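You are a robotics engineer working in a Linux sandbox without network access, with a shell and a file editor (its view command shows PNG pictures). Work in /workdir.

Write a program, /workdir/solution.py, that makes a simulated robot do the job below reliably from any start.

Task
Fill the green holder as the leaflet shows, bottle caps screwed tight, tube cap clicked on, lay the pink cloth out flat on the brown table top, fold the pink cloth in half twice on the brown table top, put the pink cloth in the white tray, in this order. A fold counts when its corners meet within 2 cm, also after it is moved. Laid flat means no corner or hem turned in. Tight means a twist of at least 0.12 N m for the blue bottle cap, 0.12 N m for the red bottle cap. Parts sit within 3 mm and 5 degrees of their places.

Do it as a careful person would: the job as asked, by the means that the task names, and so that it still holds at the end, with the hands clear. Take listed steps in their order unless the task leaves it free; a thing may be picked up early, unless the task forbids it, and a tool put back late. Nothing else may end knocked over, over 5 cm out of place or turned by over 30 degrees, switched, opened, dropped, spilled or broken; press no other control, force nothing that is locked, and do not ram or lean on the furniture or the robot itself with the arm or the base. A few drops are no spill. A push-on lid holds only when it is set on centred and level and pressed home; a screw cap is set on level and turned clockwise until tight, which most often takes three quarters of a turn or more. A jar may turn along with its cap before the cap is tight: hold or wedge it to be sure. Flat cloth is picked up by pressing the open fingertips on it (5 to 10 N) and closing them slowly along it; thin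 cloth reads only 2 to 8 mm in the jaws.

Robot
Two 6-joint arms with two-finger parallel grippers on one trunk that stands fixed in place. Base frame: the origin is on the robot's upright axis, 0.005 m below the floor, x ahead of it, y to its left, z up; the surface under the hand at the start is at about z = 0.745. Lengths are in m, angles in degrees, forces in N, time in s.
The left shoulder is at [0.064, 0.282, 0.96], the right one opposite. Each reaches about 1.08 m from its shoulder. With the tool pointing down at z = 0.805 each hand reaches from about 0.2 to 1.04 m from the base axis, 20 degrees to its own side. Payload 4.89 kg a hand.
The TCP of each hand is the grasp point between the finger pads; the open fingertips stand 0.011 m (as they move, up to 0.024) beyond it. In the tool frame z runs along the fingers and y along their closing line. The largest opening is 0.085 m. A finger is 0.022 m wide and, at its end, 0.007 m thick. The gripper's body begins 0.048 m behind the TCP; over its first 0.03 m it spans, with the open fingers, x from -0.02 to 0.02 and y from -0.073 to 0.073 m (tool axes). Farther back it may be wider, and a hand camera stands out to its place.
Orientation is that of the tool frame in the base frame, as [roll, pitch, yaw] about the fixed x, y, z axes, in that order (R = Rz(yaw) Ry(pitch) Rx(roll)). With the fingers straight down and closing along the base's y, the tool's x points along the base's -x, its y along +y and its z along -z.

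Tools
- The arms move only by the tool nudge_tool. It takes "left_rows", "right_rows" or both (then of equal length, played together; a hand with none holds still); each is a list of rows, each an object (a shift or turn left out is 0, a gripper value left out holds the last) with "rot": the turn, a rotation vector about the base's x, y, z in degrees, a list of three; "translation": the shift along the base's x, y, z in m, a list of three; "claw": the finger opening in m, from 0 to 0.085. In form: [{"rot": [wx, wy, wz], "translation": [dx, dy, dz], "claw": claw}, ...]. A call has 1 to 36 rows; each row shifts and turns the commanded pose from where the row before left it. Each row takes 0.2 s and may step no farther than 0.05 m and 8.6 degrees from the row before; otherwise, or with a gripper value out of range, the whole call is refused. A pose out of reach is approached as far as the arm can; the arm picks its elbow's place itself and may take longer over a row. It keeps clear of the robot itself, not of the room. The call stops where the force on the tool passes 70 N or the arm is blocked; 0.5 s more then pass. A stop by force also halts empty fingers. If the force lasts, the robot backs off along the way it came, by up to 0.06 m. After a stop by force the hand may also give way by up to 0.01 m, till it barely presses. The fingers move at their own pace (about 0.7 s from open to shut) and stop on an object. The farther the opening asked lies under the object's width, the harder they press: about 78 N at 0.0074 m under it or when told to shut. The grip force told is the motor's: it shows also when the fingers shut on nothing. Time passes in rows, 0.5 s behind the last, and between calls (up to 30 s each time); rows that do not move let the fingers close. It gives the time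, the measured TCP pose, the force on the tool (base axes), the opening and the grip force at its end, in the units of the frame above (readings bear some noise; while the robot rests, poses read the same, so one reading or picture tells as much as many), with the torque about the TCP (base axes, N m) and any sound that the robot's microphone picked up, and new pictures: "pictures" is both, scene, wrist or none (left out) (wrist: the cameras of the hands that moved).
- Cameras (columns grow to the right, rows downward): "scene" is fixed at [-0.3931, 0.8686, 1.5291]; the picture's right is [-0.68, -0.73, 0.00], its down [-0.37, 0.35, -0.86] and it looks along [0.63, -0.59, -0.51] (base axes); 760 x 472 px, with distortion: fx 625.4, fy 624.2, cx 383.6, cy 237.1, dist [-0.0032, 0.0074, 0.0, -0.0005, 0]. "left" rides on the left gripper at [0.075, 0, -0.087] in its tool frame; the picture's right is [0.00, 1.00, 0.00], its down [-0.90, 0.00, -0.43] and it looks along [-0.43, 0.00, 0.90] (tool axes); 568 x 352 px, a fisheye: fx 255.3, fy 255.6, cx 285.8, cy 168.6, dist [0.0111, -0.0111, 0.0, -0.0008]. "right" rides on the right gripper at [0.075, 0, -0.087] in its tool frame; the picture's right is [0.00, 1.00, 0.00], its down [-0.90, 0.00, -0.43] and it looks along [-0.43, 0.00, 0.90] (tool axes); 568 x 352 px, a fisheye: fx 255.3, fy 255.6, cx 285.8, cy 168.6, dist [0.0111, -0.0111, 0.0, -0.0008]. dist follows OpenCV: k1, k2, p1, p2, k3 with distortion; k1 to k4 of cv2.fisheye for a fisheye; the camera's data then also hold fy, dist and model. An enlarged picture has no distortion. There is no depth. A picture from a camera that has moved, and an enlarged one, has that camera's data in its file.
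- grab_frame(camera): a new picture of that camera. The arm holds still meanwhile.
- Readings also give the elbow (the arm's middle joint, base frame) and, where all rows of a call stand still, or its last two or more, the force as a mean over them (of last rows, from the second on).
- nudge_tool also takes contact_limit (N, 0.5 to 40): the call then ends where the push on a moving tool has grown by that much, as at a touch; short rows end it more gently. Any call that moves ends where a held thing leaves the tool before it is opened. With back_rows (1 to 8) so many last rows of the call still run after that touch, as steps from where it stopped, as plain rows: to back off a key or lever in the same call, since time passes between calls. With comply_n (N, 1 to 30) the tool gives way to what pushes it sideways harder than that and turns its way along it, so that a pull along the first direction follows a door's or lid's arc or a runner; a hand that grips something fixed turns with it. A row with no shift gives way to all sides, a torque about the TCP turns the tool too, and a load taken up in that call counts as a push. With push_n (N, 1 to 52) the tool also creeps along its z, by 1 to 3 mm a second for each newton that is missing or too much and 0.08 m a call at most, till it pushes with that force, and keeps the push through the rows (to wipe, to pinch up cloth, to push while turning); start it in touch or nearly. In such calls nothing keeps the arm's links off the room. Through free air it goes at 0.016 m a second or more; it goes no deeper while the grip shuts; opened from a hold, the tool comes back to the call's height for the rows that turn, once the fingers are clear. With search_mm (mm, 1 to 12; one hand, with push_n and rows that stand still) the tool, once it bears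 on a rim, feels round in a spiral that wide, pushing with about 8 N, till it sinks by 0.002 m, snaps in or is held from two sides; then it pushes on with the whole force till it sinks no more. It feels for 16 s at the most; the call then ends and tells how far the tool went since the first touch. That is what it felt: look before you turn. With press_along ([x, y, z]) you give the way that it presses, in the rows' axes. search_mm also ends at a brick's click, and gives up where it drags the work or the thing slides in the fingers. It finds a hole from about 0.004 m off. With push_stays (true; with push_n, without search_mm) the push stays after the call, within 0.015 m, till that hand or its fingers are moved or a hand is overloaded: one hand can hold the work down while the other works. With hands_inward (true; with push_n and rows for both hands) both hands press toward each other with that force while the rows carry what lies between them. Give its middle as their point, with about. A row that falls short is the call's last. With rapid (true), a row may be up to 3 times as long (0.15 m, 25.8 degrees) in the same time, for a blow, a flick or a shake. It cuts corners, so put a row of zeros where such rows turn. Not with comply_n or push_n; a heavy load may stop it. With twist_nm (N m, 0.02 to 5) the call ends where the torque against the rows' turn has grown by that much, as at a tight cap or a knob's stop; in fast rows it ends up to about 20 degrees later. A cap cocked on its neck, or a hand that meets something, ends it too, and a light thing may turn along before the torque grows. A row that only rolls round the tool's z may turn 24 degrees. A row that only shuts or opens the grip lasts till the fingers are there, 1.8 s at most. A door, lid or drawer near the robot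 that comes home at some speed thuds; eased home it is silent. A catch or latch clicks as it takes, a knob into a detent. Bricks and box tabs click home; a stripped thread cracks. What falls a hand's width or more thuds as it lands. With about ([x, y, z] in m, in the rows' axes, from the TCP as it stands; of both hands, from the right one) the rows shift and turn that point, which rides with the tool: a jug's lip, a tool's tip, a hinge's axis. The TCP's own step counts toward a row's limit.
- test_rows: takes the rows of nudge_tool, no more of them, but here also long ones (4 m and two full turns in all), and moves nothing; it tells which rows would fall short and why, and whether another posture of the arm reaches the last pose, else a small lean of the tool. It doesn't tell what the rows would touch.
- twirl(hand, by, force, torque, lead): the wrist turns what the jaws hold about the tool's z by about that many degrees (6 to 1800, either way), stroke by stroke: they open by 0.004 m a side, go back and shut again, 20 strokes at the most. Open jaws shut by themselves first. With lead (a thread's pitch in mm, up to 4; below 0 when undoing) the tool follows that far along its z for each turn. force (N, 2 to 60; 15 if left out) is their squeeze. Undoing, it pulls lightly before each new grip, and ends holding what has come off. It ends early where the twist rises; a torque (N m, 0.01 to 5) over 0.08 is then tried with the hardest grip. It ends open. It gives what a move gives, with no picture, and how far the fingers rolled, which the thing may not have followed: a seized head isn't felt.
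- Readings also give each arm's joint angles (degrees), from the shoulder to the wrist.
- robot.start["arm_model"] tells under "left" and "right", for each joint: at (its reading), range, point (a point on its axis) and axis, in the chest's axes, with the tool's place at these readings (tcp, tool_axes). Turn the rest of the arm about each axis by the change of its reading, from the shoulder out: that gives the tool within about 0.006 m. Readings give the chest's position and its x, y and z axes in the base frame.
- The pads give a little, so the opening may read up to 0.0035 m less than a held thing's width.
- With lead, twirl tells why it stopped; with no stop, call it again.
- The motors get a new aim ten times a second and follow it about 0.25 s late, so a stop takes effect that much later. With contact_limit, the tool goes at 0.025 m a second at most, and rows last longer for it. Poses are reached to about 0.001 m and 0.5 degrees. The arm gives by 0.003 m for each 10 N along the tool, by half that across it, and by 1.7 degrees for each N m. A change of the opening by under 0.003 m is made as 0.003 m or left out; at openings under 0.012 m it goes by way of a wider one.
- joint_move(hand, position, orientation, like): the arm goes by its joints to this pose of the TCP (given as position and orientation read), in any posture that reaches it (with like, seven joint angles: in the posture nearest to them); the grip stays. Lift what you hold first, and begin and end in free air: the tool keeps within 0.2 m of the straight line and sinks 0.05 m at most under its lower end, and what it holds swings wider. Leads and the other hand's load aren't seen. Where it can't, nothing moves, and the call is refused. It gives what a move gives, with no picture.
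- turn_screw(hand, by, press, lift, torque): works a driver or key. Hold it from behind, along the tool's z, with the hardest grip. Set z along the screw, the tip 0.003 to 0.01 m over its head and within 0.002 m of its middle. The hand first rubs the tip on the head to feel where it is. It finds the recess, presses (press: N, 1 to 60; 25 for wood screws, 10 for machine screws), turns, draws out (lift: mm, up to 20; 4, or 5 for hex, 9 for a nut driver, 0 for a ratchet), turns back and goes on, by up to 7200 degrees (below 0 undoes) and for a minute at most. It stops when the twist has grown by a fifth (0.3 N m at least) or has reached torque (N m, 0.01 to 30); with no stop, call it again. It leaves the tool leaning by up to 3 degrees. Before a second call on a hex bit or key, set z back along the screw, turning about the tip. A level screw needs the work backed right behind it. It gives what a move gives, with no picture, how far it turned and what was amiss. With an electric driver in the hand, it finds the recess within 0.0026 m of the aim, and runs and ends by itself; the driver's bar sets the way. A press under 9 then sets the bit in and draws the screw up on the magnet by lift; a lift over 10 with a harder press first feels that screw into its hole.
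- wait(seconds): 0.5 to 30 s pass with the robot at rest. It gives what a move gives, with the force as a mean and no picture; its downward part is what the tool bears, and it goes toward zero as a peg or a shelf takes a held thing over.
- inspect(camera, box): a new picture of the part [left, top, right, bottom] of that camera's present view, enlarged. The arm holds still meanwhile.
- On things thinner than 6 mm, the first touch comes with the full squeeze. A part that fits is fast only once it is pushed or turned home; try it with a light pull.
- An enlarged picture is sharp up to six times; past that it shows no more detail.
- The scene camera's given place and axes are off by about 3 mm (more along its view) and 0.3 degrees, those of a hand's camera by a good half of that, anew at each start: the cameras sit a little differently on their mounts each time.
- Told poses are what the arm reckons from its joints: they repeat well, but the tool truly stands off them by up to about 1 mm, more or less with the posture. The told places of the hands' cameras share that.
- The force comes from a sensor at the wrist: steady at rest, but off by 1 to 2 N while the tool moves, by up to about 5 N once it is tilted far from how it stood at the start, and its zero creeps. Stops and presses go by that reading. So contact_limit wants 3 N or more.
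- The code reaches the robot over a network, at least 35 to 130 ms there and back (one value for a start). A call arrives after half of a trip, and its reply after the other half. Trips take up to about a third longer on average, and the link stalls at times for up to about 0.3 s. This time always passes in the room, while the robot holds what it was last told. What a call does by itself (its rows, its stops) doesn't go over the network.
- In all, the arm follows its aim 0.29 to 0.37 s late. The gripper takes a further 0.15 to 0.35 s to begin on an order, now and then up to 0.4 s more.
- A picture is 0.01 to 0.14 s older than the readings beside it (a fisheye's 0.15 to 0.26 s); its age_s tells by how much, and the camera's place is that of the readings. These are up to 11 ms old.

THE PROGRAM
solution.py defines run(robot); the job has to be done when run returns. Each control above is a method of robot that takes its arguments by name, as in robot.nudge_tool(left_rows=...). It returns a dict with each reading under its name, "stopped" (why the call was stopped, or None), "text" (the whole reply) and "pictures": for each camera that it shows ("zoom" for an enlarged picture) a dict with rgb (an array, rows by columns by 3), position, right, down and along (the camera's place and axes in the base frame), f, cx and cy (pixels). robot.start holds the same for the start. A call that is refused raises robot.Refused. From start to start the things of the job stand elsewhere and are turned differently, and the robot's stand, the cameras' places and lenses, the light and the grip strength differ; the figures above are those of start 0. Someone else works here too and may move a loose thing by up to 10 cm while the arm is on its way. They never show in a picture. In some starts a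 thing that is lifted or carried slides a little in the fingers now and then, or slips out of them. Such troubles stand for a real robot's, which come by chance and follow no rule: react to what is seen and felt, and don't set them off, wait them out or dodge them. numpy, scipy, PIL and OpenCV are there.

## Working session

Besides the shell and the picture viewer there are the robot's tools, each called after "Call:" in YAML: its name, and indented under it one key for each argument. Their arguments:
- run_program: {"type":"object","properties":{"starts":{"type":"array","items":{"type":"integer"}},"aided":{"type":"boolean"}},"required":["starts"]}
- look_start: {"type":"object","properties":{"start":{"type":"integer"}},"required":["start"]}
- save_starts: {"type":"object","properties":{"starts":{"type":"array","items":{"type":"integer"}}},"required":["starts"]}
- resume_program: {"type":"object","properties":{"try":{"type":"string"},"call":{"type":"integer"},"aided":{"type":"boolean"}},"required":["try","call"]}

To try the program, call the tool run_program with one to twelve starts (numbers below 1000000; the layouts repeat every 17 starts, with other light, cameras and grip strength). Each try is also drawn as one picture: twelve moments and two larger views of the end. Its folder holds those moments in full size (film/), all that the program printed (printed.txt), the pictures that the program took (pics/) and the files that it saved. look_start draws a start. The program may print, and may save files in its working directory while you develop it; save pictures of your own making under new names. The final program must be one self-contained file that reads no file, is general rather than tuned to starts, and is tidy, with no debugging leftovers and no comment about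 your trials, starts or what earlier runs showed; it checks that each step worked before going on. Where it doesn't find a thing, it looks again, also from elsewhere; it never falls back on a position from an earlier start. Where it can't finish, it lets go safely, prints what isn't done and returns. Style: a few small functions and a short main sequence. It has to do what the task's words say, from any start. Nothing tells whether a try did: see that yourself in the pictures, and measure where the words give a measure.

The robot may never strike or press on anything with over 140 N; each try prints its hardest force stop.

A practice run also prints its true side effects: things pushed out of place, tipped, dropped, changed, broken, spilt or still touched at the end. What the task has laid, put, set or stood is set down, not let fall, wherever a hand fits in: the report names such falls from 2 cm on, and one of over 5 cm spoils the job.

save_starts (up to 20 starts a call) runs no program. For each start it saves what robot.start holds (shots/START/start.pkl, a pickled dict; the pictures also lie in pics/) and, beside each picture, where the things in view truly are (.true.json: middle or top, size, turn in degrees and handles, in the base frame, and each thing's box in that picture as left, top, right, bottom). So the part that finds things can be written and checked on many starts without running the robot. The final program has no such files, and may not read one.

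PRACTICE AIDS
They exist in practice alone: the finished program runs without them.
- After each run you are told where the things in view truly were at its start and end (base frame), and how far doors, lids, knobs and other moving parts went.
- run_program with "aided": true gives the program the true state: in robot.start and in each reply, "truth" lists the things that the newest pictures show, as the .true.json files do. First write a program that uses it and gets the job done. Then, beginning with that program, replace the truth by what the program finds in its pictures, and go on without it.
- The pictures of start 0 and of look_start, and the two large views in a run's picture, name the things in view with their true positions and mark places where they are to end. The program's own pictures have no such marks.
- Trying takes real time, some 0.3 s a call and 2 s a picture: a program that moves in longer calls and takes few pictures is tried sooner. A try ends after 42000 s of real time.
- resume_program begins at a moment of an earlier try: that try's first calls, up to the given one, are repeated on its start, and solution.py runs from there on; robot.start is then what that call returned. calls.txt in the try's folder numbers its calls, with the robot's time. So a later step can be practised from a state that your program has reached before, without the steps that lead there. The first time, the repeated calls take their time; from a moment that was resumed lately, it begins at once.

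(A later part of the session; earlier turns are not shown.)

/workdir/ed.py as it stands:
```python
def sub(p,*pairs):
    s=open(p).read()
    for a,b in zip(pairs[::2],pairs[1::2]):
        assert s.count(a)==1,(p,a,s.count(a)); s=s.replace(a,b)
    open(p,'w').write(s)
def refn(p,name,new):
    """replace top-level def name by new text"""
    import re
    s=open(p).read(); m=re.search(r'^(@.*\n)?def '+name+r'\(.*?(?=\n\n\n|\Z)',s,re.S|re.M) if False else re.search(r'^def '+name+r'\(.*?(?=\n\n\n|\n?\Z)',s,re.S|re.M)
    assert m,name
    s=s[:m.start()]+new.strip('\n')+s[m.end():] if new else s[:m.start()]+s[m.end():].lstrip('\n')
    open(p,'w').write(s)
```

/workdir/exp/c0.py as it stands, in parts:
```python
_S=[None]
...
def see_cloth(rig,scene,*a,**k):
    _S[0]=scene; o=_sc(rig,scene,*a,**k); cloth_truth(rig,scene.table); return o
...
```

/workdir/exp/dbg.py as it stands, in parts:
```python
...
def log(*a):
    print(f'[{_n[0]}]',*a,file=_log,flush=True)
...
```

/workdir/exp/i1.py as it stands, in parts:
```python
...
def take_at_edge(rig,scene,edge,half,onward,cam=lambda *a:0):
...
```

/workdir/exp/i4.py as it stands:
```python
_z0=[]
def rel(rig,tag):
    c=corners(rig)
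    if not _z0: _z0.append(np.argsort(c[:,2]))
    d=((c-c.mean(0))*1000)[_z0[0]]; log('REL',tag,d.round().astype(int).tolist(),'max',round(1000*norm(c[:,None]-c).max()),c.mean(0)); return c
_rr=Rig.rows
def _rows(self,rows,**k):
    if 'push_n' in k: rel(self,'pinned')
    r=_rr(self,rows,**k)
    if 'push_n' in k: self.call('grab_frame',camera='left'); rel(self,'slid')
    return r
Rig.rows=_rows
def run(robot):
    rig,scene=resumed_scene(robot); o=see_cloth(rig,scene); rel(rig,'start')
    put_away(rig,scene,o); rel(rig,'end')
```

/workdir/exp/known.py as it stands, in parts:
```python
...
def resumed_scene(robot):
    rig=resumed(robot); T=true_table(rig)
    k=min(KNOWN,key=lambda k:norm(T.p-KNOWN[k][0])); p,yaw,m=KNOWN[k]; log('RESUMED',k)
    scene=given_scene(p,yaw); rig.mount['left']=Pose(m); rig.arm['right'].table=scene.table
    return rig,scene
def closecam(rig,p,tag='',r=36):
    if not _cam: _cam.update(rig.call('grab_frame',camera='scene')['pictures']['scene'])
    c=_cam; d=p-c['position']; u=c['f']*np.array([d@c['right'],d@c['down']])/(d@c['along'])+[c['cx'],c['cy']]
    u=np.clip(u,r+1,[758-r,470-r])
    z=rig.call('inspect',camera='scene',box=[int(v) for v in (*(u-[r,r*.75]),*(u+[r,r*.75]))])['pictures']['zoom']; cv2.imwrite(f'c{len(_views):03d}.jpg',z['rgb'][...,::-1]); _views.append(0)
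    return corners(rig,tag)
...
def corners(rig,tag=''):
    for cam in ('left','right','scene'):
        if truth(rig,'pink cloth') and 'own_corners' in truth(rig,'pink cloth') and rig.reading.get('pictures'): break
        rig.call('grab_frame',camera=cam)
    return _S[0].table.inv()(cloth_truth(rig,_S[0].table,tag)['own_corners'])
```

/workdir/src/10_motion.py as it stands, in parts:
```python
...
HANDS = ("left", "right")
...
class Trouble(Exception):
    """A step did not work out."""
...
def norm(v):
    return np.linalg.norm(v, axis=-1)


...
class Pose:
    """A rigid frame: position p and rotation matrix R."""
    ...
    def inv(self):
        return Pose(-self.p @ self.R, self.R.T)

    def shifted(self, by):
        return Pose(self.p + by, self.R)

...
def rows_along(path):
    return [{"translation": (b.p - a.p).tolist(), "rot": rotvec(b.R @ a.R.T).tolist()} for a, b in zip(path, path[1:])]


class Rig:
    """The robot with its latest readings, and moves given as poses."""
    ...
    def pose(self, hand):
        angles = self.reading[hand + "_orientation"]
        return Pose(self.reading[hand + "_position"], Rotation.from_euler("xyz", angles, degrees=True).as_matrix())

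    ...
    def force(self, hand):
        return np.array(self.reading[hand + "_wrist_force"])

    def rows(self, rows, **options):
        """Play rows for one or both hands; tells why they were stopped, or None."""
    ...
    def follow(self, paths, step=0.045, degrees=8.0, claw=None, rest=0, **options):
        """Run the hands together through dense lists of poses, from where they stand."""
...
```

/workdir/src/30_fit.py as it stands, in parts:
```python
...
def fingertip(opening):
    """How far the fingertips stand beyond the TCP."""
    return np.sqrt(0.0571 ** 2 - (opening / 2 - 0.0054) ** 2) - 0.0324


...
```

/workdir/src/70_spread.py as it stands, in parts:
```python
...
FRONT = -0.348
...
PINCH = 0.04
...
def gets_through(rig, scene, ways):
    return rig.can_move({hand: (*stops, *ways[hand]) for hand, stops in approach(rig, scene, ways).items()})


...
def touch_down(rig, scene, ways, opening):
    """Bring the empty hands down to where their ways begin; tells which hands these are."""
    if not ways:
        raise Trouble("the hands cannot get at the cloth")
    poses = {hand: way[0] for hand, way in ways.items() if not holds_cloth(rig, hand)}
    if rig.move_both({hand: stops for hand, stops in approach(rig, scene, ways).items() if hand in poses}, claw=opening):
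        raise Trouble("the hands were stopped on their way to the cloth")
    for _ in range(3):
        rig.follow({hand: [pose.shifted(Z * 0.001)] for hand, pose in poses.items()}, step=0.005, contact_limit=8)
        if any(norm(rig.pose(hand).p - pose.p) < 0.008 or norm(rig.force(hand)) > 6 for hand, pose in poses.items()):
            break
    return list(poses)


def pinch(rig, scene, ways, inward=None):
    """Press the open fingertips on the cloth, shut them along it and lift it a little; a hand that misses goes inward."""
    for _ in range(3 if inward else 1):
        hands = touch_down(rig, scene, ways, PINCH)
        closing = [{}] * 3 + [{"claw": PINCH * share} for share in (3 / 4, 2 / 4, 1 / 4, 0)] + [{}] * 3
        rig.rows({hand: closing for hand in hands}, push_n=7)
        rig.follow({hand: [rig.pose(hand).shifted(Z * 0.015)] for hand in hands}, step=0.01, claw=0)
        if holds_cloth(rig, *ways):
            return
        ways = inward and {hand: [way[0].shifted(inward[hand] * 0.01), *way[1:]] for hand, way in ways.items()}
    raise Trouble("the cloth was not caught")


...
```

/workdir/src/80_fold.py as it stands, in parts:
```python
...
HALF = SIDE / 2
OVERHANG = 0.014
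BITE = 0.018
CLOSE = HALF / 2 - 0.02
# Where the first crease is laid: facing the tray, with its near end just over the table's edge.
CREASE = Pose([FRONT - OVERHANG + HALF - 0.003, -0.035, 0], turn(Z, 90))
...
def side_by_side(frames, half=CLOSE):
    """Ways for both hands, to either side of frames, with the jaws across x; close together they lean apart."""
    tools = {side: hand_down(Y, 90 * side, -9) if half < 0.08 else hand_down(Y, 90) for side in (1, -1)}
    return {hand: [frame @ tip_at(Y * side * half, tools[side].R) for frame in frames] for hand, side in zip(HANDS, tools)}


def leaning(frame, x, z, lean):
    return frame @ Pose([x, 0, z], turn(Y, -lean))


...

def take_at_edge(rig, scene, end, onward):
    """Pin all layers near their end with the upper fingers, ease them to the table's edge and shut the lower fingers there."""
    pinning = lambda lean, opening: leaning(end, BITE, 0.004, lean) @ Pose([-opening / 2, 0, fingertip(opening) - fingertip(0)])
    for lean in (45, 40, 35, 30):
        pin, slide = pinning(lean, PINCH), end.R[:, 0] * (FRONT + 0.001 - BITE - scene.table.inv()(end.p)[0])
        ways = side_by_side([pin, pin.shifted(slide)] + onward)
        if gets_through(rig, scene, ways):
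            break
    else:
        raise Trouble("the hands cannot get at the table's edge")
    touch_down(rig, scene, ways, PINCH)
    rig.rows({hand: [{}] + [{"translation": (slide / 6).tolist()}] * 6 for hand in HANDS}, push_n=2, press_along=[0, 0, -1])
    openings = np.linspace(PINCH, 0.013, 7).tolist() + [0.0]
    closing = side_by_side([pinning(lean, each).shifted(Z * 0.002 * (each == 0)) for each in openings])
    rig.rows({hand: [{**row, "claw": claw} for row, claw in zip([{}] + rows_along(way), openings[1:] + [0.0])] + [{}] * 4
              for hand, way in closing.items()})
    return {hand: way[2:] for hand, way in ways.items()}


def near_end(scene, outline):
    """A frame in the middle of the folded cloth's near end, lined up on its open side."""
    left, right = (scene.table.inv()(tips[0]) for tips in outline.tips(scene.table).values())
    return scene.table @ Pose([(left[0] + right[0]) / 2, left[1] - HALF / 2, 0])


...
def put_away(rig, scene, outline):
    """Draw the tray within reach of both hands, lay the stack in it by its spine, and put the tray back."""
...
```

```bash
cd /workdir && cut -c1-330 runs/072_start10/log.txt
```

```text
[0] RESUMED 10
[1]     t=680.0 w=2 nudge  l:[0.6735, -0.0923, 1.0182] [-179.6, -8.6, 179.8] F[0.1, 0.3, -1.4] T[-0.02, 0.06, 0.0] w0.085 g0.1 
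[2] OUTLINE v 0 area 0.256 edges [] [([-0.336, 0.106], 89, 3.1, [150, 151]), ([-0.185, 0.103], 93, 1.7, [147, 147]), ([-0.182, -0.047], 93, 1.8, [147, 149]), ([-0.332, -0.049], 94, 1.3, [148, 150])]
[2] CLOTH  [[-0.191, 0.098, 0.012], [-0.19, 0.1, 0.009], [-0.186, 0.101, 0.008], [-0.184, 0.101, 0.007]] 0.26 0.752
[2] CLOTH  [[-0.191, 0.098, 0.012], [-0.19, 0.1, 0.009], [-0.186, 0.101, 0.008], [-0.184, 0.101, 0.007]] 0.26 0.752
[2] REL start [[4, 1, -2], [2, 1, -1], [-2, 0, 0], [-4, -2, 3]] max 10 [-0.1875  0.1001  0.0091]
[3]     t=682.3 w=4 nudge  r:[0.6488, -0.372, 1.0184] [-179.8, -8.5, 179.9] F[0.2, 0.1, -0.3] T[-0.04, 0.03, 0.01] w0.085 g0.0 
[4] >> slide_tray
[5]     t=685.6 w=7 nudge  r:[0.5024, -0.397, 0.8191] [-180.0, -0.1, -92.7] F[0.2, -0.1, -0.1] T[-0.02, 0.03, 0.02] w0.0304 g0.0 
[6]     t=688.3 w=9 nudge {'contact_limit': 6} r:[0.5024, -0.3968, 0.7684] [179.9, -0.1, -93.2] F[0.2, 0.1, -0.1] T[-0.02, 0.04, 0.03] w0.0304 g0.0 
[7]     t=690.6 w=11 nudge  r:[0.5022, -0.3968, 0.7682] [179.9, -0.1, -93.0] F[-0.2, -0.1, 0.2] T[0.01, -0.03, 0.1] w0.0027 g50.1 
[8]     t=692.0 w=12 nudge  r:[0.4905, -0.3724, 0.7684] [-180.0, -0.2, -93.4] F[0.6, -1.5, 0.0] T[0.04, 0.0, -0.14] w0.0031 g50.9 
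[9]     t=693.5 w=13 nudge  r:[0.4906, -0.3724, 0.7684] [179.7, 0.2, -92.9] F[0.4, -0.6, 0.2] T[0.06, 0.07, 0.0] w0.03 g0.1 
[10]     t=697.0 w=15 nudge  r:[0.6484, -0.372, 1.0186] [-180.0, -8.5, -180.0] F[-0.1, 0.0, -0.4] T[-0.02, 0.01, 0.0] w0.085 g0.0 
[11] TRAY [-0.1572 -0.3064  0.    ] [-0.1603 -0.3053  0.    ] [-0.1591 -0.3075  0.0111]
[11] >> take_at_edge
[12] NOGO left hand would fall short: row 11, 12 (row 11: the arm would meet the robot's body; short by 0.013 m and 0.0 degrees; another posture of the arm reaches the last pose) right hand would fall short: ro
[14]     t=701.7 w=20 nudge  l:[0.4322, 0.0235, 0.7746] [139.6, 7.2, 81.7] F[1.5, 0.3, 1.1] T[-0.03, 0.27, -0.08] w0.0406 g0.0 r:[0.4271, -0.0935, 0.7746] [-139.6, 6.9, -87.3] F[2.3, -0.6, 1.9] T[-0.02, 0.42, 0.08] w0.0398 g0.1 
[15]     t=702.8 w=20 nudge {'contact_limit': 8} l:[0.4326, 0.0234, 0.7717] [139.7, 7.3, 81.7] F[1.5, 0.7, 0.1] T[-0.11, 0.17, -0.12] w0.0406 g0.1 r:[0.4269, -0.0939, 0.7713] [-139.7, 7.0, -87.3] F[2.1, -0.8, 1.3] T[0.03, 0.33, 0.11] w0.0398 g0.0 ["stopped in row 3 (right hand): the force on the tool changed by as much as was as
[16]     t=704.0 w=21 nudge {'contact_limit': 8} l:[0.4317, 0.0237, 0.7705] [139.3, 7.0, 81.2] F[0.2, 0.5, 3.5] T[-0.05, 0.26, -0.07] w0.041 g0.0 r:[0.4266, -0.0938, 0.7704] [-139.7, 6.9, -87.3] F[1.1, -1.3, 4.3] T[-0.04, 0.41, 0.08] w0.0398 g0.0 ["stopped in row 3 (left hand): the force on the tool changed by as much as was ask
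[17]     t=705.2 w=22 nudge {'contact_limit': 8} l:[0.4322, 0.0237, 0.7694] [139.6, 6.9, 81.2] F[1.4, 1.7, 2.3] T[-0.05, 0.18, -0.11] w0.041 g0.2 r:[0.4266, -0.0941, 0.7685] [-139.6, 6.9, -86.8] F[3.1, -0.7, 2.9] T[0.01, 0.31, 0.11] w0.0402 g0.0 ["stopped in row 3 (left hand): the force on the tool changed by as much as was aske
[18] CLOTH  [[-0.191, 0.098, 0.012], [-0.19, 0.1, 0.009], [-0.186, 0.101, 0.008], [-0.184, 0.101, 0.007]] 0.26 0.752
[18] REL pinned [[4, 1, -2], [2, 1, -1], [-2, 0, 0], [-4, -2, 3]] max 10 [-0.1875  0.1001  0.0091]
[19]     t=707.4 w=24 nudge {'push_n': 2, 'press_along': [0, 0, -1]} l:[0.4005, 0.0253, 0.7665] [139.4, 7.0, 81.1] F[1.0, -0.1, 0.4] T[0.0, 0.16, -0.04] w0.0406 g0.0 r:[0.3949, -0.0917, 0.7691] [-139.6, 6.9, -86.8] F[2.5, -0.7, 1.4] T[0.04, 0.38, 0.11] w0.0398 g0.1 
[20] CLOTH  [[-0.191, 0.098, 0.012], [-0.19, 0.1, 0.009], [-0.186, 0.101, 0.008], [-0.184, 0.101, 0.007]] 0.26 0.752
[20] REL slid [[4, 1, -2], [2, 1, -1], [-2, 0, 0], [-4, -2, 3]] max 10 [-0.1875  0.1001  0.0091]
[21]     t=710.8 w=27 nudge  l:[0.4146, 0.0248, 0.7829] [139.7, 6.7, 81.1] F[1.1, 0.3, 0.1] T[-0.07, 0.13, -0.08] w0.0 g41.4 r:[0.4091, -0.0929, 0.7849] [-139.6, 7.0, -86.8] F[2.1, -0.8, 1.4] T[0.04, 0.35, 0.11] w0.0 g44.0 
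[21] SCOOPW 0.0,0.0
[22]     t=717.7 w=33 nudge  l:[0.6861, -0.3172, 0.9344] [161.7, 8.5, 83.8] F[1.5, -0.2, -0.8] T[-0.01, 0.2, -0.04] w0.0 g41.5 r:[0.6792, -0.435, 0.9343] [-161.6, 8.5, -90.6] F[1.1, -0.1, 1.1] T[-0.06, 0.22, 0.05] w0.0 g43.3 
[23]     t=719.2 w=35 nudge  l:[0.6861, -0.3171, 0.9345] [161.7, 8.5, 83.8] F[1.2, -0.1, -0.4] T[-0.01, 0.17, -0.05] w0.0402 g0.0 
[24]     t=723.4 w=37 nudge  l:[0.4609, 0.2948, 0.9853] [-179.8, 0.1, -179.8] F[-0.2, 0.0, -1.3] T[0.0, -0.02, -0.01] w0.0402 g0.1 
[25]     t=724.9 w=38 nudge  r:[0.6791, -0.4347, 0.9344] [-161.6, 8.5, -90.6] F[1.4, 0.0, 1.1] T[-0.06, 0.22, 0.02] w0.0402 g0.0 
[26]     t=728.2 w=41 nudge  r:[0.4237, -0.424, 0.9861] [-180.0, 0.1, -179.8] F[0.5, -0.1, -0.3] T[0.0, 0.08, 0.01] w0.0402 g0.1 
[26] >> slide_tray
[27]     t=731.2 w=42 nudge  r:[0.4932, -0.3721, 0.8185] [179.9, -0.1, -93.8] F[0.3, -0.3, 0.2] T[0.02, 0.04, 0.02] w0.03 g0.0 
[28]     t=733.9 w=44 nudge {'contact_limit': 6} r:[0.4934, -0.3721, 0.7682] [180.0, -0.1, -93.4] F[0.5, 0.0, 0.3] T[-0.01, 0.11, 0.02] w0.03 g0.1 
[29]     t=735.4 w=45 nudge  r:[0.4932, -0.3721, 0.7679] [180.0, -0.1, -93.4] F[-0.4, 0.0, -0.1] T[-0.02, 0.03, 0.03] w0.0027 g17.5 
[30]     t=736.8 w=47 nudge  r:[0.503, -0.3969, 0.768] [180.0, 0.0, -92.7] F[-0.1, 0.5, 0.1] T[0.07, 0.05, 0.14] w0.0031 g17.5 
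[31]     t=738.5 w=48 nudge  r:[0.503, -0.397, 0.7678] [180.0, 0.0, -92.6] F[0.2, 0.2, 0.1] T[-0.06, 0.03, 0.02] w0.03 g0.0 
[32]     t=742.1 w=50 nudge  r:[0.6481, -0.372, 1.0196] [-179.7, -8.5, 179.7] F[-0.4, 0.0, -0.5] T[-0.05, 0.0, -0.01] w0.085 g0.0 
[33] TRAY [-0.1433 -0.3283  0.    ] [-0.1466 -0.3291  0.    ] [-0.145  -0.3288  0.0111]
[33] CRASH Traceback (most recent call last):
  File "solution.py", line 1901, in run
    try: _run(robot)
         ~~~~^^^^^^^
  File "solution.py", line 1898, in run
    put_away(rig,scene,o); rel(rig,'end')
    ~~~~~~~~^^^^^^^^^^^^^
  File "solution.py", line 1646, in put_away
    draw(rig, ways, slice(4), step=0.02, degrees=6, rest=2)
    ~~~~^^^^^^^^^^^^^^^^^^^^^^^^^^^^^^^^^^^^^^^^^^^^^^^^^^^
  File "solution.py", line 1827, in draw
    try: return _draw(rig,ways,part,**k)
                ~~~~~^^^^^^^^^^^^^^^^^^^
  File "solution.py", line 1373, in draw
    raise Trouble("the cloth has slipped out")
<run_path>.Trouble: the cloth has slipped out
```

```bash
cd /workdir && python3 - <<'E'
from ed import *
sub('src/70_spread.py','''    for _ in range(3):
        rig.follow({hand: [pose.shifted(Z * 0.001)] for hand, pose in poses.items()}, step=0.005, contact_limit=8)
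        if any(norm(rig.pose(hand).p - pose.p) < 0.008 or norm(rig.force(hand)) > 6 for hand, pose in poses.items()):
            break
    return list(poses)''','''    rig.follow({hand: [pose.shifted(Z * 0.001)] for hand, pose in poses.items()}, step=0.005, contact_limit=8)
    return list(poses)''')
sub('src/80_fold.py','pin, slide = pinning(lean, PINCH),','pin, slide = pinning(lean, GAPE),','touch_down(rig, scene, ways, PINCH)','touch_down(rig, scene, ways, GAPE)','np.linspace(PINCH, 0.013, 7)','np.linspace(GAPE, 0.013, 11)','BITE = 0.018\n','BITE = 0.018\nGAPE = 0.06\n')
E
./b.sh exp/k0.py exp/c0.py exp/h1.py exp/res.py exp/known.py exp/i4.py
```

```text
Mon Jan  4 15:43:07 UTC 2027
```

Call:
resume_program:
  try: "runs/070_start10"
  call: 266
  aided: true

```text
start 10: the program ran to its end; ended at 747 s after 34 calls; force stops 0; side effects: none; picture: runs/073_start10/film.png
truly, at the start (base frame, m): cleaner dropper bottle middle [0.646, 0.278, 0.777], turned -122.0 degrees; anti-static dropper bottle middle [0.571, 0.332, 0.777], turned -171.0 degrees; yellow dusting brush middle [0.522, 0.293, 0.744], turned 90.0 degrees; purple swab tube middle [0.527, 0.206, 0.773], turned 81.0 degrees; orange dust blower middle [0.648, -0.017, 0.783], turned -34.0 degrees; teal polishing block middle [0.588, 0.444, 0.763], turned 143.0 degrees; blue bottle cap middle [0.576, 0.174, 0.748], turned -175.0 degrees; red bottle cap middle [0.555, 0.037, 0.748], turned -148.0 degrees; white tube cap middle [0.656, 0.124, 0.745], turned 1.0 degrees; pink cloth middle [0.658, -0.137, 0.753], its own corners [[0.667, -0.08, 0.738], [0.727, -0.158, 0.738], [0.715, -0.253, 0.738], [0.602, -0.123, 0.742]], 29% lying open; brown table top top [0.774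, -0.081, 0.737], turned -93.0 degrees; tray top [0.607, -0.403, 0.741], turned -93.0 degrees; white tray middle [0.607, -0.403, 0.747], turned -93.0 degrees; wiping kit leaflet middle [0.914, 0.103, 0.869], turned -92.0 degrees
truly, at the end (base frame, m): cleaner dropper bottle middle [0.734, 0.335, 0.781], turned -91.0 degrees; anti-static dropper bottle middle [0.732, 0.289, 0.781], turned -92.0 degrees; yellow dusting brush middle [0.73, 0.255, 0.798], turned 103.0 degrees; purple swab tube middle [0.729, 0.225, 0.777], turned 21.0 degrees; orange dust blower middle [0.727, 0.183, 0.787], turned -68.0 degrees; teal polishing block middle [0.724, 0.136, 0.767], turned 87.0 degrees; blue bottle cap middle [0.734, 0.335, 0.815], turned -70.0 degrees; red bottle cap middle [0.732, 0.289, 0.815], turned -32.0 degrees; white tube cap middle [0.729, 0.225, 0.811], turned -61.0 degrees; pink cloth middle [0.642, -0.093, 0.751], its own corners [[0.522, -0.114, 0.738], [0.592, 0.027, 0.738], [0.62, -0.144, 0.738], [0.547, -0.106, 0.738]], 32% lying open; brown table top top [0.774, -0.081, 0.737], turned -93.0 degrees; tray top [0.611, -0.402, 0.741], turned -93.0 degrees; white tray middle [0.611, -0.402, 0.747], turned -93.0 degrees
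```

```bash
cd /workdir && sed -n '16,40p' runs/073_start10/log.txt | cut -c1-330
```

```text
[11] >> take_at_edge
[12] NOGO left hand would fall short: row 10, 11, 12 (row 10: the arm would meet the robot's body; short by 0.011 m and 0.0 degrees; another posture of the arm reaches the last pose) right hand would fall short
[13] NOGO right hand would fall short: row 12 (row 12: the arm would meet the robot's body; short by 0.018 m and 0.0 degrees; another posture of the arm reaches the last pose)
[15]     t=701.9 w=21 nudge  l:[0.4269, 0.0238, 0.7684] [144.7, 7.4, 82.3] F[1.4, 0.0, 0.1] T[-0.02, 0.18, -0.04] w0.0601 g0.1 r:[0.4217, -0.0938, 0.7676] [-144.7, 7.4, -87.6] F[2.3, -0.6, 2.0] T[0.0, 0.42, 0.09] w0.0605 g0.0 
[16]     t=703.8 w=25 nudge {'contact_limit': 8} l:[0.4268, 0.0237, 0.7398] [144.7, 7.4, 81.8] F[1.6, -0.2, 2.1] T[-0.01, 0.1, -0.03] w0.0601 g0.6 r:[0.4209, -0.0943, 0.7397] [-144.6, 7.5, -87.6] F[2.0, -0.5, 4.8] T[-0.02, 0.24, 0.11] w0.0605 g1.3 
[17] CLOTH  [[-0.191, 0.098, 0.012], [-0.19, 0.1, 0.009], [-0.186, 0.101, 0.008], [-0.184, 0.101, 0.007]] 0.26 0.75
[17] REL pinned [[4, 1, -2], [2, 1, -1], [-2, 0, 0], [-4, -2, 3]] max 10 [-0.1875  0.1001  0.0091]
[18]     t=706.0 w=31 nudge {'push_n': 2, 'press_along': [0, 0, -1]} l:[0.3943, 0.0254, 0.7396] [144.5, 7.4, 81.8] F[2.4, -0.1, 2.0] T[-0.01, 0.17, -0.06] w0.0605 g0.9 r:[0.3885, -0.0921, 0.7407] [-144.7, 7.5, -87.6] F[2.0, -0.6, 1.7] T[0.01, 0.34, 0.09] w0.0605 g0.5 
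[19] CLOTH  [[-0.224, 0.1, 0.012], [-0.221, 0.102, 0.009], [-0.217, 0.102, 0.009], [-0.215, 0.102, 0.007]] 0.26 0.75
[19] REL slid [[4, 1, -2], [2, 1, 0], [-2, 0, 0], [-5, -2, 3]] max 10 [-0.2188  0.1015  0.0094]
[20]     t=710.4 w=50 nudge  l:[0.4131, 0.0244, 0.7631] [144.9, 7.5, 81.7] F[-7.3, 1.8, 3.6] T[0.02, 0.39, -0.05] w0.0012 g54.7 r:[0.4097, -0.0938, 0.764] [-144.6, 7.1, -87.6] F[1.7, -1.0, 1.3] T[0.05, 0.32, 0.11] w0.0 g43.7 
[20] SCOOPW 0.0012,0.0
[21]     t=717.6 w=76 nudge  l:[0.6902, -0.3164, 0.9336] [161.1, 8.5, 83.7] F[1.2, 0.2, -0.3] T[-0.03, 0.15, -0.04] w0.0012 g54.4 r:[0.6799, -0.434, 0.9345] [-161.9, 8.7, -90.6] F[1.0, -0.1, 1.3] T[-0.05, 0.2, 0.02] w0.0 g43.8 
[22]     t=719.1 w=80 nudge  r:[0.6799, -0.4339, 0.9345] [-161.9, 8.7, -90.6] F[1.0, -0.2, 1.4] T[-0.04, 0.22, 0.02] w0.0402 g0.1 
[23]     t=722.5 w=89 nudge  r:[0.4246, -0.4239, 0.9856] [-179.9, 0.3, 179.9] F[0.7, -0.3, 0.1] T[0.04, 0.11, 0.02] w0.0402 g0.1 
[24]     t=728.0 w=109 nudge  l:[0.5971, -0.1731, 0.78] [180.0, 0.1, 179.7] F[-0.1, -0.3, -0.3] T[0.06, -0.01, -0.04] w0.0012 g54.9 
[25]     t=729.5 w=113 nudge  l:[0.5975, -0.1729, 0.7805] [-179.9, 0.1, -179.8] F[0.2, -0.5, -0.3] T[0.08, 0.06, 0.0] w0.0402 g0.1 
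[26]     t=733.1 w=118 nudge  l:[0.4604, 0.2955, 0.9848] [-179.5, -0.1, 179.6] F[0.1, -0.2, -0.8] T[0.05, 0.04, -0.01] w0.0402 g0.1 
[26] >> slide_tray
[27]     t=736.0 w=120 nudge  r:[0.4925, -0.3721, 0.8181] [-180.0, -0.1, -93.7] F[0.2, -0.1, 0.4] T[-0.01, 0.03, 0.0] w0.03 g0.1 
[28]     t=738.8 w=122 nudge {'contact_limit': 6} r:[0.4938, -0.3724, 0.7689] [-180.0, -0.1, -93.3] F[0.3, -0.2, 0.5] T[0.0, 0.03, 0.01] w0.03 g0.0 
[29]     t=740.3 w=123 nudge  r:[0.4937, -0.3724, 0.7686] [-180.0, -0.1, -93.3] F[-0.5, 0.0, 0.0] T[0.0, 0.01, 0.02] w0.0027 g17.7 
[30]     t=741.6 w=124 nudge  r:[0.5029, -0.396, 0.7686] [179.9, 0.2, -92.8] F[-0.6, 1.4, 0.7] T[0.01, 0.05, 0.14] w0.0031 g17.6 
[31]     t=743.1 w=126 nudge  r:[0.503, -0.396, 0.7686] [179.9, 0.2, -92.8] F[0.0, 0.3, 0.0] T[-0.07, 0.01, 0.01] w0.03 g0.1 
[32]     t=746.7 w=128 nudge  r:[0.6485, -0.3723, 1.0182] [-179.9, -8.6, 179.7] F[0.2, -0.2, -0.5] T[0.03, 0.06, -0.01] w0.0846 g0.0 
```

```bash
cd /workdir && cat > exp/i4.py <<'E'
_z0=[]
def rel(rig,tag):
    c=corners(rig)
    if not _z0: _z0.append(np.argsort(c[:,2]))
    d=((c-c.mean(0))*1000)[_z0[0]]; log('REL',tag,d.round().astype(int).tolist(),'max',round(1000*norm(c[:,None]-c).max()),c.mean(0)); return c
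_rr=Rig.rows
def snap(rig):
    closecam(rig,_S[0].table([FRONT,.09,0]),'',30)
def _rows(self,rows,**k):
    if 'push_n' in k: rel(self,'pinned')
    if len(rows)==2 and sum('claw' in r for r in rows['left'])>6:
        for a,b in ((0,5),(5,8),(8,10),(10,30)):
            r=_rr(self,{h:v[a:b] for h,v in rows.items()},**k); snap(self)
        raise TimeUp()
    r=_rr(self,rows,**k)
    if 'push_n' in k: snap(self); rel(self,'slid')
    return r
Rig.rows=_rows
class TimeUp(Exception): pass
def put_down(*a): pass
def slide_tray(*a): pass
def run(robot):
    rig,scene=resumed_scene(robot); o=see_cloth(rig,scene); rel(rig,'start')
    take_at_edge(rig,scene,near_end(scene,o),[])
E
./b.sh exp/k0.py exp/c0.py exp/h1.py exp/res.py exp/known.py exp/i4.py; cat exp/i1.py; grep -n "def fingertip" -A25 src/30_fit.py; cat cm.py
```

```text
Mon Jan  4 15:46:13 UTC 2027
_z0=[]
def rel(rig,tag):
    c=corners(rig)
    if not _z0: _z0.append(np.argsort(c[:,2]))
    d=((c-c.mean(0))*1000)[_z0[0]]; log('REL',tag,d.round().astype(int).tolist(),'max',round(1000*norm(c[:,None]-c).max())); return c
def jaw(frame,w):
    return frame@Pose([-w/2,0,fingertip(w)-fingertip(0)])
def take_at_edge(rig,scene,edge,half,onward,cam=lambda *a:0):
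    for lean in (45,40,35,30):
        pin=leaning(edge,.007,.004,lean)
        ways=side_by_side([jaw(pin,PINCH)]+onward,half)
        if gets_through(rig,scene,ways): break
    log('LEAN',lean)
    touch_down(rig,scene,ways,PINCH); cam('pinned')
    ws=np.linspace(PINCH,.013,7)
    close=side_by_side([jaw(pin,w).shifted(Z*up) for w,up in zip([*ws,.004],[0]*6+[.002,.006])],half)
    rows={h:[{}]+rows_along(close[h])+[{} for _ in range(4)] for h in HANDS}
    for h in HANDS:
        for r,w in zip(rows[h],[*ws[1:],0]): r['claw']=float(w)
    rig.rows(rows); log('W',[(rig.width(h),rig.reading[h+'_grip_force']) for h in HANDS]); cam('shut')
    return ways
def run(robot):
    rig,scene=resumed_scene(robot); T=scene.table
    frame,sides=see_cloth(rig,scene).box(T); rel(rig,'start')
    edge=frame@Pose(X*(FRONT-T.inv()(frame.p)[0])); half=.055
    cam=lambda tag,r=30: (closecam(rig,(rig.pose('left').p+rig.pose('right').p)/2-Z*r/1500,tag,r),rel(rig,tag))
    end=T@Pose([-.15-.05,-.315,.004])
    lay=[within_both(rig,end,*p,half) for p in ((.145,.17,12),(.145,.145,12),(0.125, 0.115, 16), (0.03, 0.027, 32), (0, 0.014, 32))]
    ways=take_at_edge(rig,scene,edge,half,[leaning(edge,.02,.05,35),leaning(edge,.08,.12,20),leaning(edge,.11,.17,12)]+lay,cam)
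    draw(rig,ways,slice(1,4),step=.02,degrees=6,claw=0); cam('hang',60)
    draw(rig,ways,slice(4,5),step=.02,degrees=6,rest=2); cam('over',60)
    draw(rig,ways,slice(5,None),step=.015); cam('laid',45)
    rig.grip(HANDS,0.016)
    rig.follow({hand: [rig.pose(hand).shifted(end.R @ v) for v in ((-.022,0,.006),(-.026,0,.08))] for hand in HANDS}, step=0.015)
    closecam(rig,end([.06,0,0]),'',40)
    park(rig, scene, *HANDS)
    o=see_cloth(rig,scene,'right',y=TRAY_Y); rel(rig,'end'); log('BOX',T.inv()(o.box(T)[0].p),o.box(T)[1])
82:def fingertip(opening):
83-    """How far the fingertips stand beyond the TCP."""
84-    return np.sqrt(0.0571 ** 2 - (opening / 2 - 0.0054) ** 2) - 0.0324
85-
86-
87-def both_fingers(sections, opening, outward):
88-    return [solid(sections, (0, side * (opening / 2 + outward), fingertip(opening))) for side in (1, -1)]
89-
90-
91-@functools.cache
92-def pads(opening):
93-    return both_fingers([(z, half, 3.2, 0) for z, half in ((-37, 11), (-4, 11), (-1.2, 9.8), (0, 7))], opening, 0.0032)
94-
95-
96-def fingers(opening):
97-    """Pads, finger backs, links and palm, in the tool frame."""
98-    links = [np.array([(x, side * y, z) for x in (-half, half)]) for side in (1, -1) for half, y, z in (
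99-        (0.016, opening / 2, fingertip(opening) - 0.038), (0.016, opening / 2 + 0.014, fingertip(opening) - 0.038),
100-        (0.012, opening / 2 + 0.034, fingertip(opening) - 0.046), (0.014, 0.075, -0.075), (0.02, 0.01, -0.085))]
101-    return (pads(opening) + both_fingers([(-38, 8, 4, 0), (-13, 8, 4, 0), (-7, 5, 3, 0)], opening, 0.010)
102-            + [np.concatenate(links[:5]), np.concatenate(links[5:]), solid([(-100, 20, 45, 0), (-48, 20, 15, 0)])])
103-
104-
105-@functools.cache
106-def hand_points(opening):
107-    """Points spread over the whole hand with its wrist and camera, in the tool frame."""
import cv2,glob,sys,numpy as np
# cm.py RUNGLOB [cols w] [pattern]: montage of cloth views
cols=int(sys.argv[2]) if len(sys.argv)>2 else 5; w=int(sys.argv[3]) if len(sys.argv)>3 else 300
pat=sys.argv[4] if len(sys.argv)>4 else 'c*.jpg'
ims=[]
for d in sorted(glob.glob('runs/'+sys.argv[1])):
  for f in sorted(glob.glob(d+'/'+pat)):
    i=cv2.imread(f); s=w/max(i.shape[:2]); i=cv2.resize(i,None,fx=s,fy=s,interpolation=cv2.INTER_AREA)
    c=np.zeros((int(w*(0.63 if 'scene' in pat else 1))+1,w+1,3),np.uint8); i=i[:c.shape[0],:c.shape[1]]; c[:i.shape[0],:i.shape[1]]=i
    cv2.putText(c,d.split('start')[1]+':'+f.split('/')[-1][:4],(3,14),0,.5,(255,255,0),1); ims.append(c)
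ims+=[ims[0]*0]*(-len(ims)%cols)
cv2.imwrite('m.png',np.vstack([np.hstack(ims[i:i+cols]) for i in range(0,len(ims),cols)]))
```

Call:
resume_program:
  try: "runs/070_start10"
  call: 266
  aided: true

```text
start 10: the program ran to its end; ended at 696 s after 20 calls; force stops 0; side effects: wk cloth is still touched; picture: runs/074_start10/film.png
truly, at the start (base frame, m): cleaner dropper bottle middle [0.646, 0.278, 0.777], turned -122.0 degrees; anti-static dropper bottle middle [0.571, 0.332, 0.777], turned -171.0 degrees; yellow dusting brush middle [0.522, 0.293, 0.744], turned 90.0 degrees; purple swab tube middle [0.527, 0.206, 0.773], turned 81.0 degrees; orange dust blower middle [0.648, -0.017, 0.783], turned -34.0 degrees; teal polishing block middle [0.588, 0.444, 0.763], turned 143.0 degrees; blue bottle cap middle [0.576, 0.174, 0.748], turned -175.0 degrees; red bottle cap middle [0.555, 0.037, 0.748], turned -148.0 degrees; white tube cap middle [0.656, 0.124, 0.745], turned 1.0 degrees; pink cloth middle [0.658, -0.137, 0.753], its own corners [[0.667, -0.08, 0.738], [0.727, -0.158, 0.738], [0.715, -0.253, 0.738], [0.602, -0.123, 0.742]], 29% lying open; brown table top top [0.774, -0.081, 0.737], turned -93.0 degrees; tray top [0.607, -0.403, 0.741], turned -93.0 degrees; white tray middle [0.607, -0.403, 0.747], turned -93.0 degrees; wiping kit leaflet middle [0.914, 0.103, 0.869], turned -92.0 degrees
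truly, at the end (base frame, m): cleaner dropper bottle middle [0.734, 0.335, 0.781], turned -91.0 degrees; anti-static dropper bottle middle [0.732, 0.289, 0.781], turned -92.0 degrees; yellow dusting brush middle [0.73, 0.255, 0.798], turned 103.0 degrees; purple swab tube middle [0.729, 0.225, 0.777], turned 21.0 degrees; orange dust blower middle [0.727, 0.183, 0.787], turned -68.0 degrees; teal polishing block middle [0.724, 0.136, 0.767], turned 87.0 degrees; blue bottle cap middle [0.734, 0.335, 0.815], turned -70.0 degrees; red bottle cap middle [0.732, 0.289, 0.815], turned -32.0 degrees; white tube cap middle [0.729, 0.225, 0.811], turned -61.0 degrees; pink cloth middle [0.487, -0.037, 0.741], its own corners [[0.551, 0.029, 0.746], [0.554, 0.029, 0.744], [0.559, 0.031, 0.743], [0.561, 0.031, 0.742]], 25% lying open; brown table top top [0.774, -0.081, 0.737], turned -93.0 degrees; tray top [0.607, -0.403, 0.741], turned -93.0 degrees; white tray middle [0.607, -0.403, 0.747], turned -93.0 degrees
```

```bash
cd /workdir && python3 cm.py '074*' 3 520; grep -v CLOTH runs/074_start10/log.txt | sed -n '6,22p' | cut -c1-300
```

```text
[3] NOGO left hand would fall short: row 15, 16, 17, 18 (row 15: the arm would meet the robot's body; short by 0.012 m and 0.0 degrees; no clear posture reaches the last pose from here; it does with the tool t
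[4] NOGO right hand would fall short: row 17, 18 (row 17: the arm would meet the robot's body; short by 0.008 m and 0.0 degrees; no clear posture reaches the last pose from here; it does with the tool turned b
[6]     t=684.5 w=6 nudge  l:[0.4268, 0.024, 0.7682] [144.4, 7.5, 82.1] F[1.1, -0.1, 0.4] T[-0.02, 0.17, -0.03] w0.0601 g0.2 r:[0.421, -0.0937, 0.7685] [-144.7, 7.2, -87.7] F[2.3, -0.8, 1.9] T[0.02, 0.41, 0.13] w0.0608 g0.0 
[7]     t=686.5 w=11 nudge {'contact_limit': 8} l:[0.4272, 0.0232, 0.7397] [144.3, 7.6, 82.0] F[2.0, -0.1, 1.6] T[-0.04, 0.09, -0.03] w0.0605 g0.7 r:[0.4204, -0.0939, 0.7397] [-144.6, 7.2, -87.7] F[2.1, -0.3, 3.9] T[-0.03, 0.27, 0.08] w0.0608 g1.5 
[8] REL pinned [[4, 1, -2], [2, 1, -1], [-2, 0, 0], [-4, -2, 3]] max 10 [-0.1875  0.1001  0.0091]
[9]     t=688.7 w=20 nudge {'push_n': 2, 'press_along': [0, 0, -1]} l:[0.3953, 0.0257, 0.7401] [144.9, 7.4, 82.1] F[1.7, -0.6, 1.8] T[0.03, 0.14, -0.03] w0.0601 g0.5 r:[0.3884, -0.0927, 0.7407] [-144.7, 7.2, -87.7] F[1.9, -0.6, 1.7] T[0.02, 0.29, 0.1] w0.0608 g0.3 
[11] REL slid [[4, 1, -2], [2, 0, -1], [-2, 0, -1], [-4, -1, 3]] max 9 [-0.2186  0.101   0.0096]
[12]     t=690.9 w=31 nudge  l:[0.4002, 0.0249, 0.7485] [144.5, 7.3, 81.8] F[-0.4, 0.5, 4.1] T[0.01, -0.05, 0.02] w0.0367 g1.6 r:[0.3936, -0.0925, 0.7483] [-144.8, 7.5, -87.8] F[1.1, -0.8, 2.3] T[0.01, 0.31, 0.09] w0.0363 g0.0 
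[14]     t=692.4 w=38 nudge  l:[0.4051, 0.0247, 0.7538] [144.6, 7.3, 81.8] F[0.6, 0.6, 1.7] T[-0.06, 0.08, -0.07] w0.0222 g0.8 r:[0.3985, -0.0937, 0.7541] [-144.6, 7.6, -87.8] F[1.2, -0.3, 1.3] T[-0.01, 0.23, 0.06] w0.0222 g0.2 
[16]     t=693.6 w=44 nudge  l:[0.409, 0.0249, 0.7564] [144.5, 7.3, 81.8] F[0.1, 0.4, 2.6] T[-0.07, 0.1, -0.08] w0.0137 g0.1 r:[0.4024, -0.093, 0.7572] [-144.6, 7.6, -87.8] F[1.6, -0.4, 1.8] T[-0.03, 0.34, 0.06] w0.0133 g0.0 
[18]     t=695.5 w=54 nudge  l:[0.4166, 0.0244, 0.7632] [144.5, 7.3, 81.9] F[0.8, 0.7, 2.4] T[-0.08, 0.18, -0.09] w0.0 g44.4 r:[0.4089, -0.0938, 0.7646] [-144.7, 7.6, -87.8] F[-0.8, -0.6, 2.4] T[0.03, 0.34, 0.13] w0.0008 g55.0 
[19] SCOOPW 0.0,0.0008
[19] CRASH Traceback (most recent call last):
  File "solution.py", line 1908, in run
    try: _run(robot)
         ~~~~^^^^^^^
  File "solution.py", line 1905, in run
```

View /workdir/m.png

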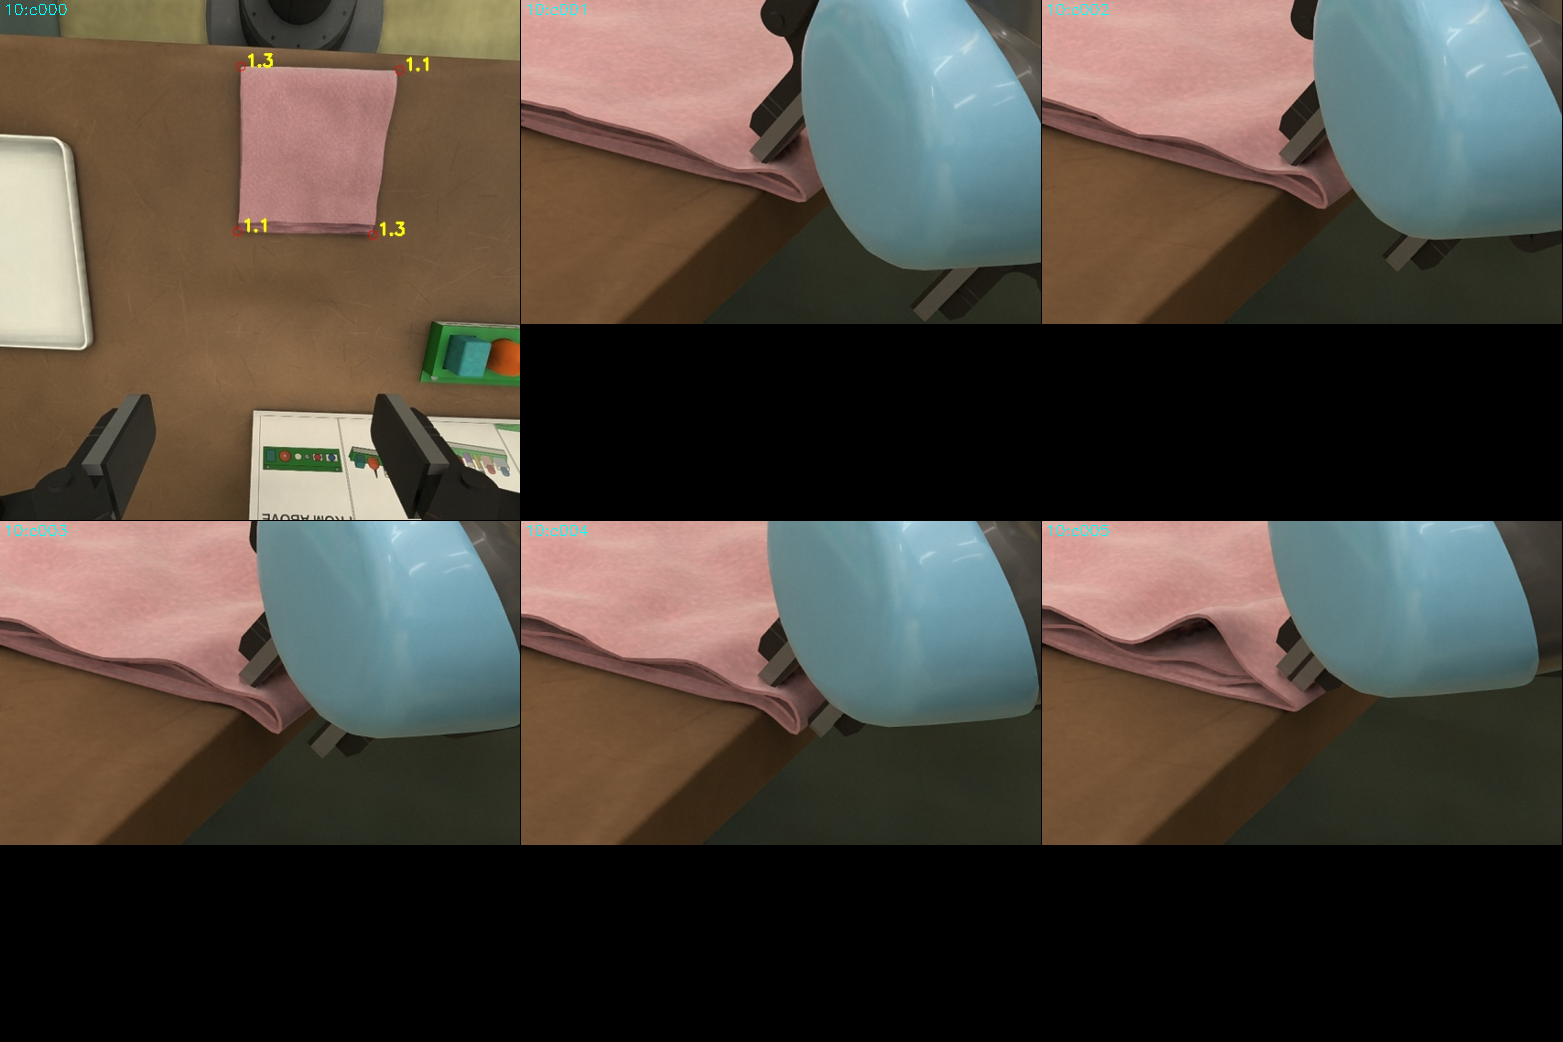

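```bash
cd /workdir && python3 - <<'E'
from ed import *
refn('src/80_fold.py','take_at_edge','''
def take_at_edge(rig, scene, end, onward):
    """Pin all layers near their end with the upper fingers, ease them just over the table's edge, and shut the jaws there."""
    pinning = lambda lean, opening: leaning(end, BITE, 0.004, lean) @ Pose([-opening / 2, 0, fingertip(opening) - fingertip(0)])
    slide = end.R[:, 0] * (FRONT - OVERHANG - scene.table.inv()(end.p)[0])
    for lean in (45, 40, 35, 30):
        ways = side_by_side([pinning(lean, GAPE), pinning(lean, GAPE).shifted(slide)] + onward)
        if gets_through(rig, scene, ways):
            break
    else:
        raise Trouble("the hands cannot get at the table's edge")
    touch_down(rig, scene, ways, GAPE)
    rig.rows({hand: [{}] + [{"translation": (slide / 6).tolist()}] * 6 for hand in HANDS}, push_n=2, press_along=[0, 0, -1])
    openings = np.linspace(GAPE, (BITE - OVERHANG + 0.001) / np.cos(np.radians(lean)), 11).tolist()
    closing = side_by_side([pinning(lean, each) for each in openings] + [pinning(lean, openings[-1]).shifted(Z * 0.005)])
    rig.rows({hand: [{**row, "claw": claw} for row, claw in zip([{}] + rows_along(way), openings[1:] + openings[-1:] + [0.0])] + [{}] * 4
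              for hand, way in closing.items()})
    return {hand: way[2:] for hand, way in ways.items()}
''')
sub('src/80_fold.py','OVERHANG = 0.014\nBITE = 0.018','OVERHANG = 0.01\nBITE = 0.02')
E
cat > exp/i4.py <<'E'
_z0=[]
def rel(rig,tag):
    c=corners(rig)
    if not _z0: _z0.append(np.argsort(c[:,2]))
    d=((c-c.mean(0))*1000)[_z0[0]]; log('REL',tag,d.round().astype(int).tolist(),'max',round(1000*norm(c[:,None]-c).max()),c.mean(0)); return c
_rr=Rig.rows
def snap(rig):
    closecam(rig,_S[0].table([FRONT,.09,0]),'',30)
def _rows(self,rows,**k):
    if 'push_n' in k: rel(self,'pinned')
    if len(rows)==2 and sum('claw' in r for r in rows['left'])>6:
        for a,b in ((0,11),(11,30)):
            r=_rr(self,{h:v[a:b] for h,v in rows.items()},**k); snap(self)
        return r
    r=_rr(self,rows,**k)
    if 'push_n' in k: snap(self); rel(self,'slid')
    return r
Rig.rows=_rows
def run(robot):
    rig,scene=resumed_scene(robot); o=see_cloth(rig,scene); rel(rig,'start')
    try: put_away(rig,scene,o)
    finally: rel(rig,'end')
E
./b.sh exp/k0.py exp/c0.py exp/h1.py exp/res.py exp/known.py exp/i4.py
```

```text
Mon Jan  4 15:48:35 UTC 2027
```

Call:
resume_program:
  try: "runs/070_start10"
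  call: 266
  aided: true

```text
start 10: the program ran to its end; ended at 751 s after 43 calls; force stops 0; side effects: none; picture: runs/075_start10/film.png
truly, at the start (base frame, m): cleaner dropper bottle middle [0.646, 0.278, 0.777], turned -122.0 degrees; anti-static dropper bottle middle [0.571, 0.332, 0.777], turned -171.0 degrees; yellow dusting brush middle [0.522, 0.293, 0.744], turned 90.0 degrees; purple swab tube middle [0.527, 0.206, 0.773], turned 81.0 degrees; orange dust blower middle [0.648, -0.017, 0.783], turned -34.0 degrees; teal polishing block middle [0.588, 0.444, 0.763], turned 143.0 degrees; blue bottle cap middle [0.576, 0.174, 0.748], turned -175.0 degrees; red bottle cap middle [0.555, 0.037, 0.748], turned -148.0 degrees; white tube cap middle [0.656, 0.124, 0.745], turned 1.0 degrees; pink cloth middle [0.658, -0.137, 0.753], its own corners [[0.667, -0.08, 0.738], [0.727, -0.158, 0.738], [0.715, -0.253, 0.738], [0.602, -0.123, 0.742]], 29% lying open; brown table top top [0.774, -0.081, 0.737], turned -93.0 degrees; tray top [0.607, -0.403, 0.741], turned -93.0 degrees; white tray middle [0.607, -0.403, 0.747], turned -93.0 degrees; wiping kit leaflet middle [0.914, 0.103, 0.869], turned -92.0 degrees
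truly, at the end (base frame, m): cleaner dropper bottle middle [0.734, 0.335, 0.781], turned -91.0 degrees; anti-static dropper bottle middle [0.732, 0.289, 0.781], turned -92.0 degrees; yellow dusting brush middle [0.73, 0.255, 0.798], turned 103.0 degrees; purple swab tube middle [0.729, 0.225, 0.777], turned 21.0 degrees; orange dust blower middle [0.727, 0.183, 0.787], turned -68.0 degrees; teal polishing block middle [0.724, 0.136, 0.767], turned 87.0 degrees; blue bottle cap middle [0.734, 0.335, 0.815], turned -70.0 degrees; red bottle cap middle [0.732, 0.289, 0.815], turned -32.0 degrees; white tube cap middle [0.729, 0.225, 0.811], turned -61.0 degrees; pink cloth middle [0.615, -0.391, 0.745], its own corners [[0.678, -0.321, 0.748], [0.692, -0.329, 0.748], [0.691, -0.321, 0.746], [0.685, -0.324, 0.744]], 26% lying open; brown table top top [0.774, -0.081, 0.737], turned -93.0 degrees; tray top [0.611, -0.402, 0.741], turned -93.0 degrees; white tray middle [0.611, -0.402, 0.747], turned -93.0 degrees
```

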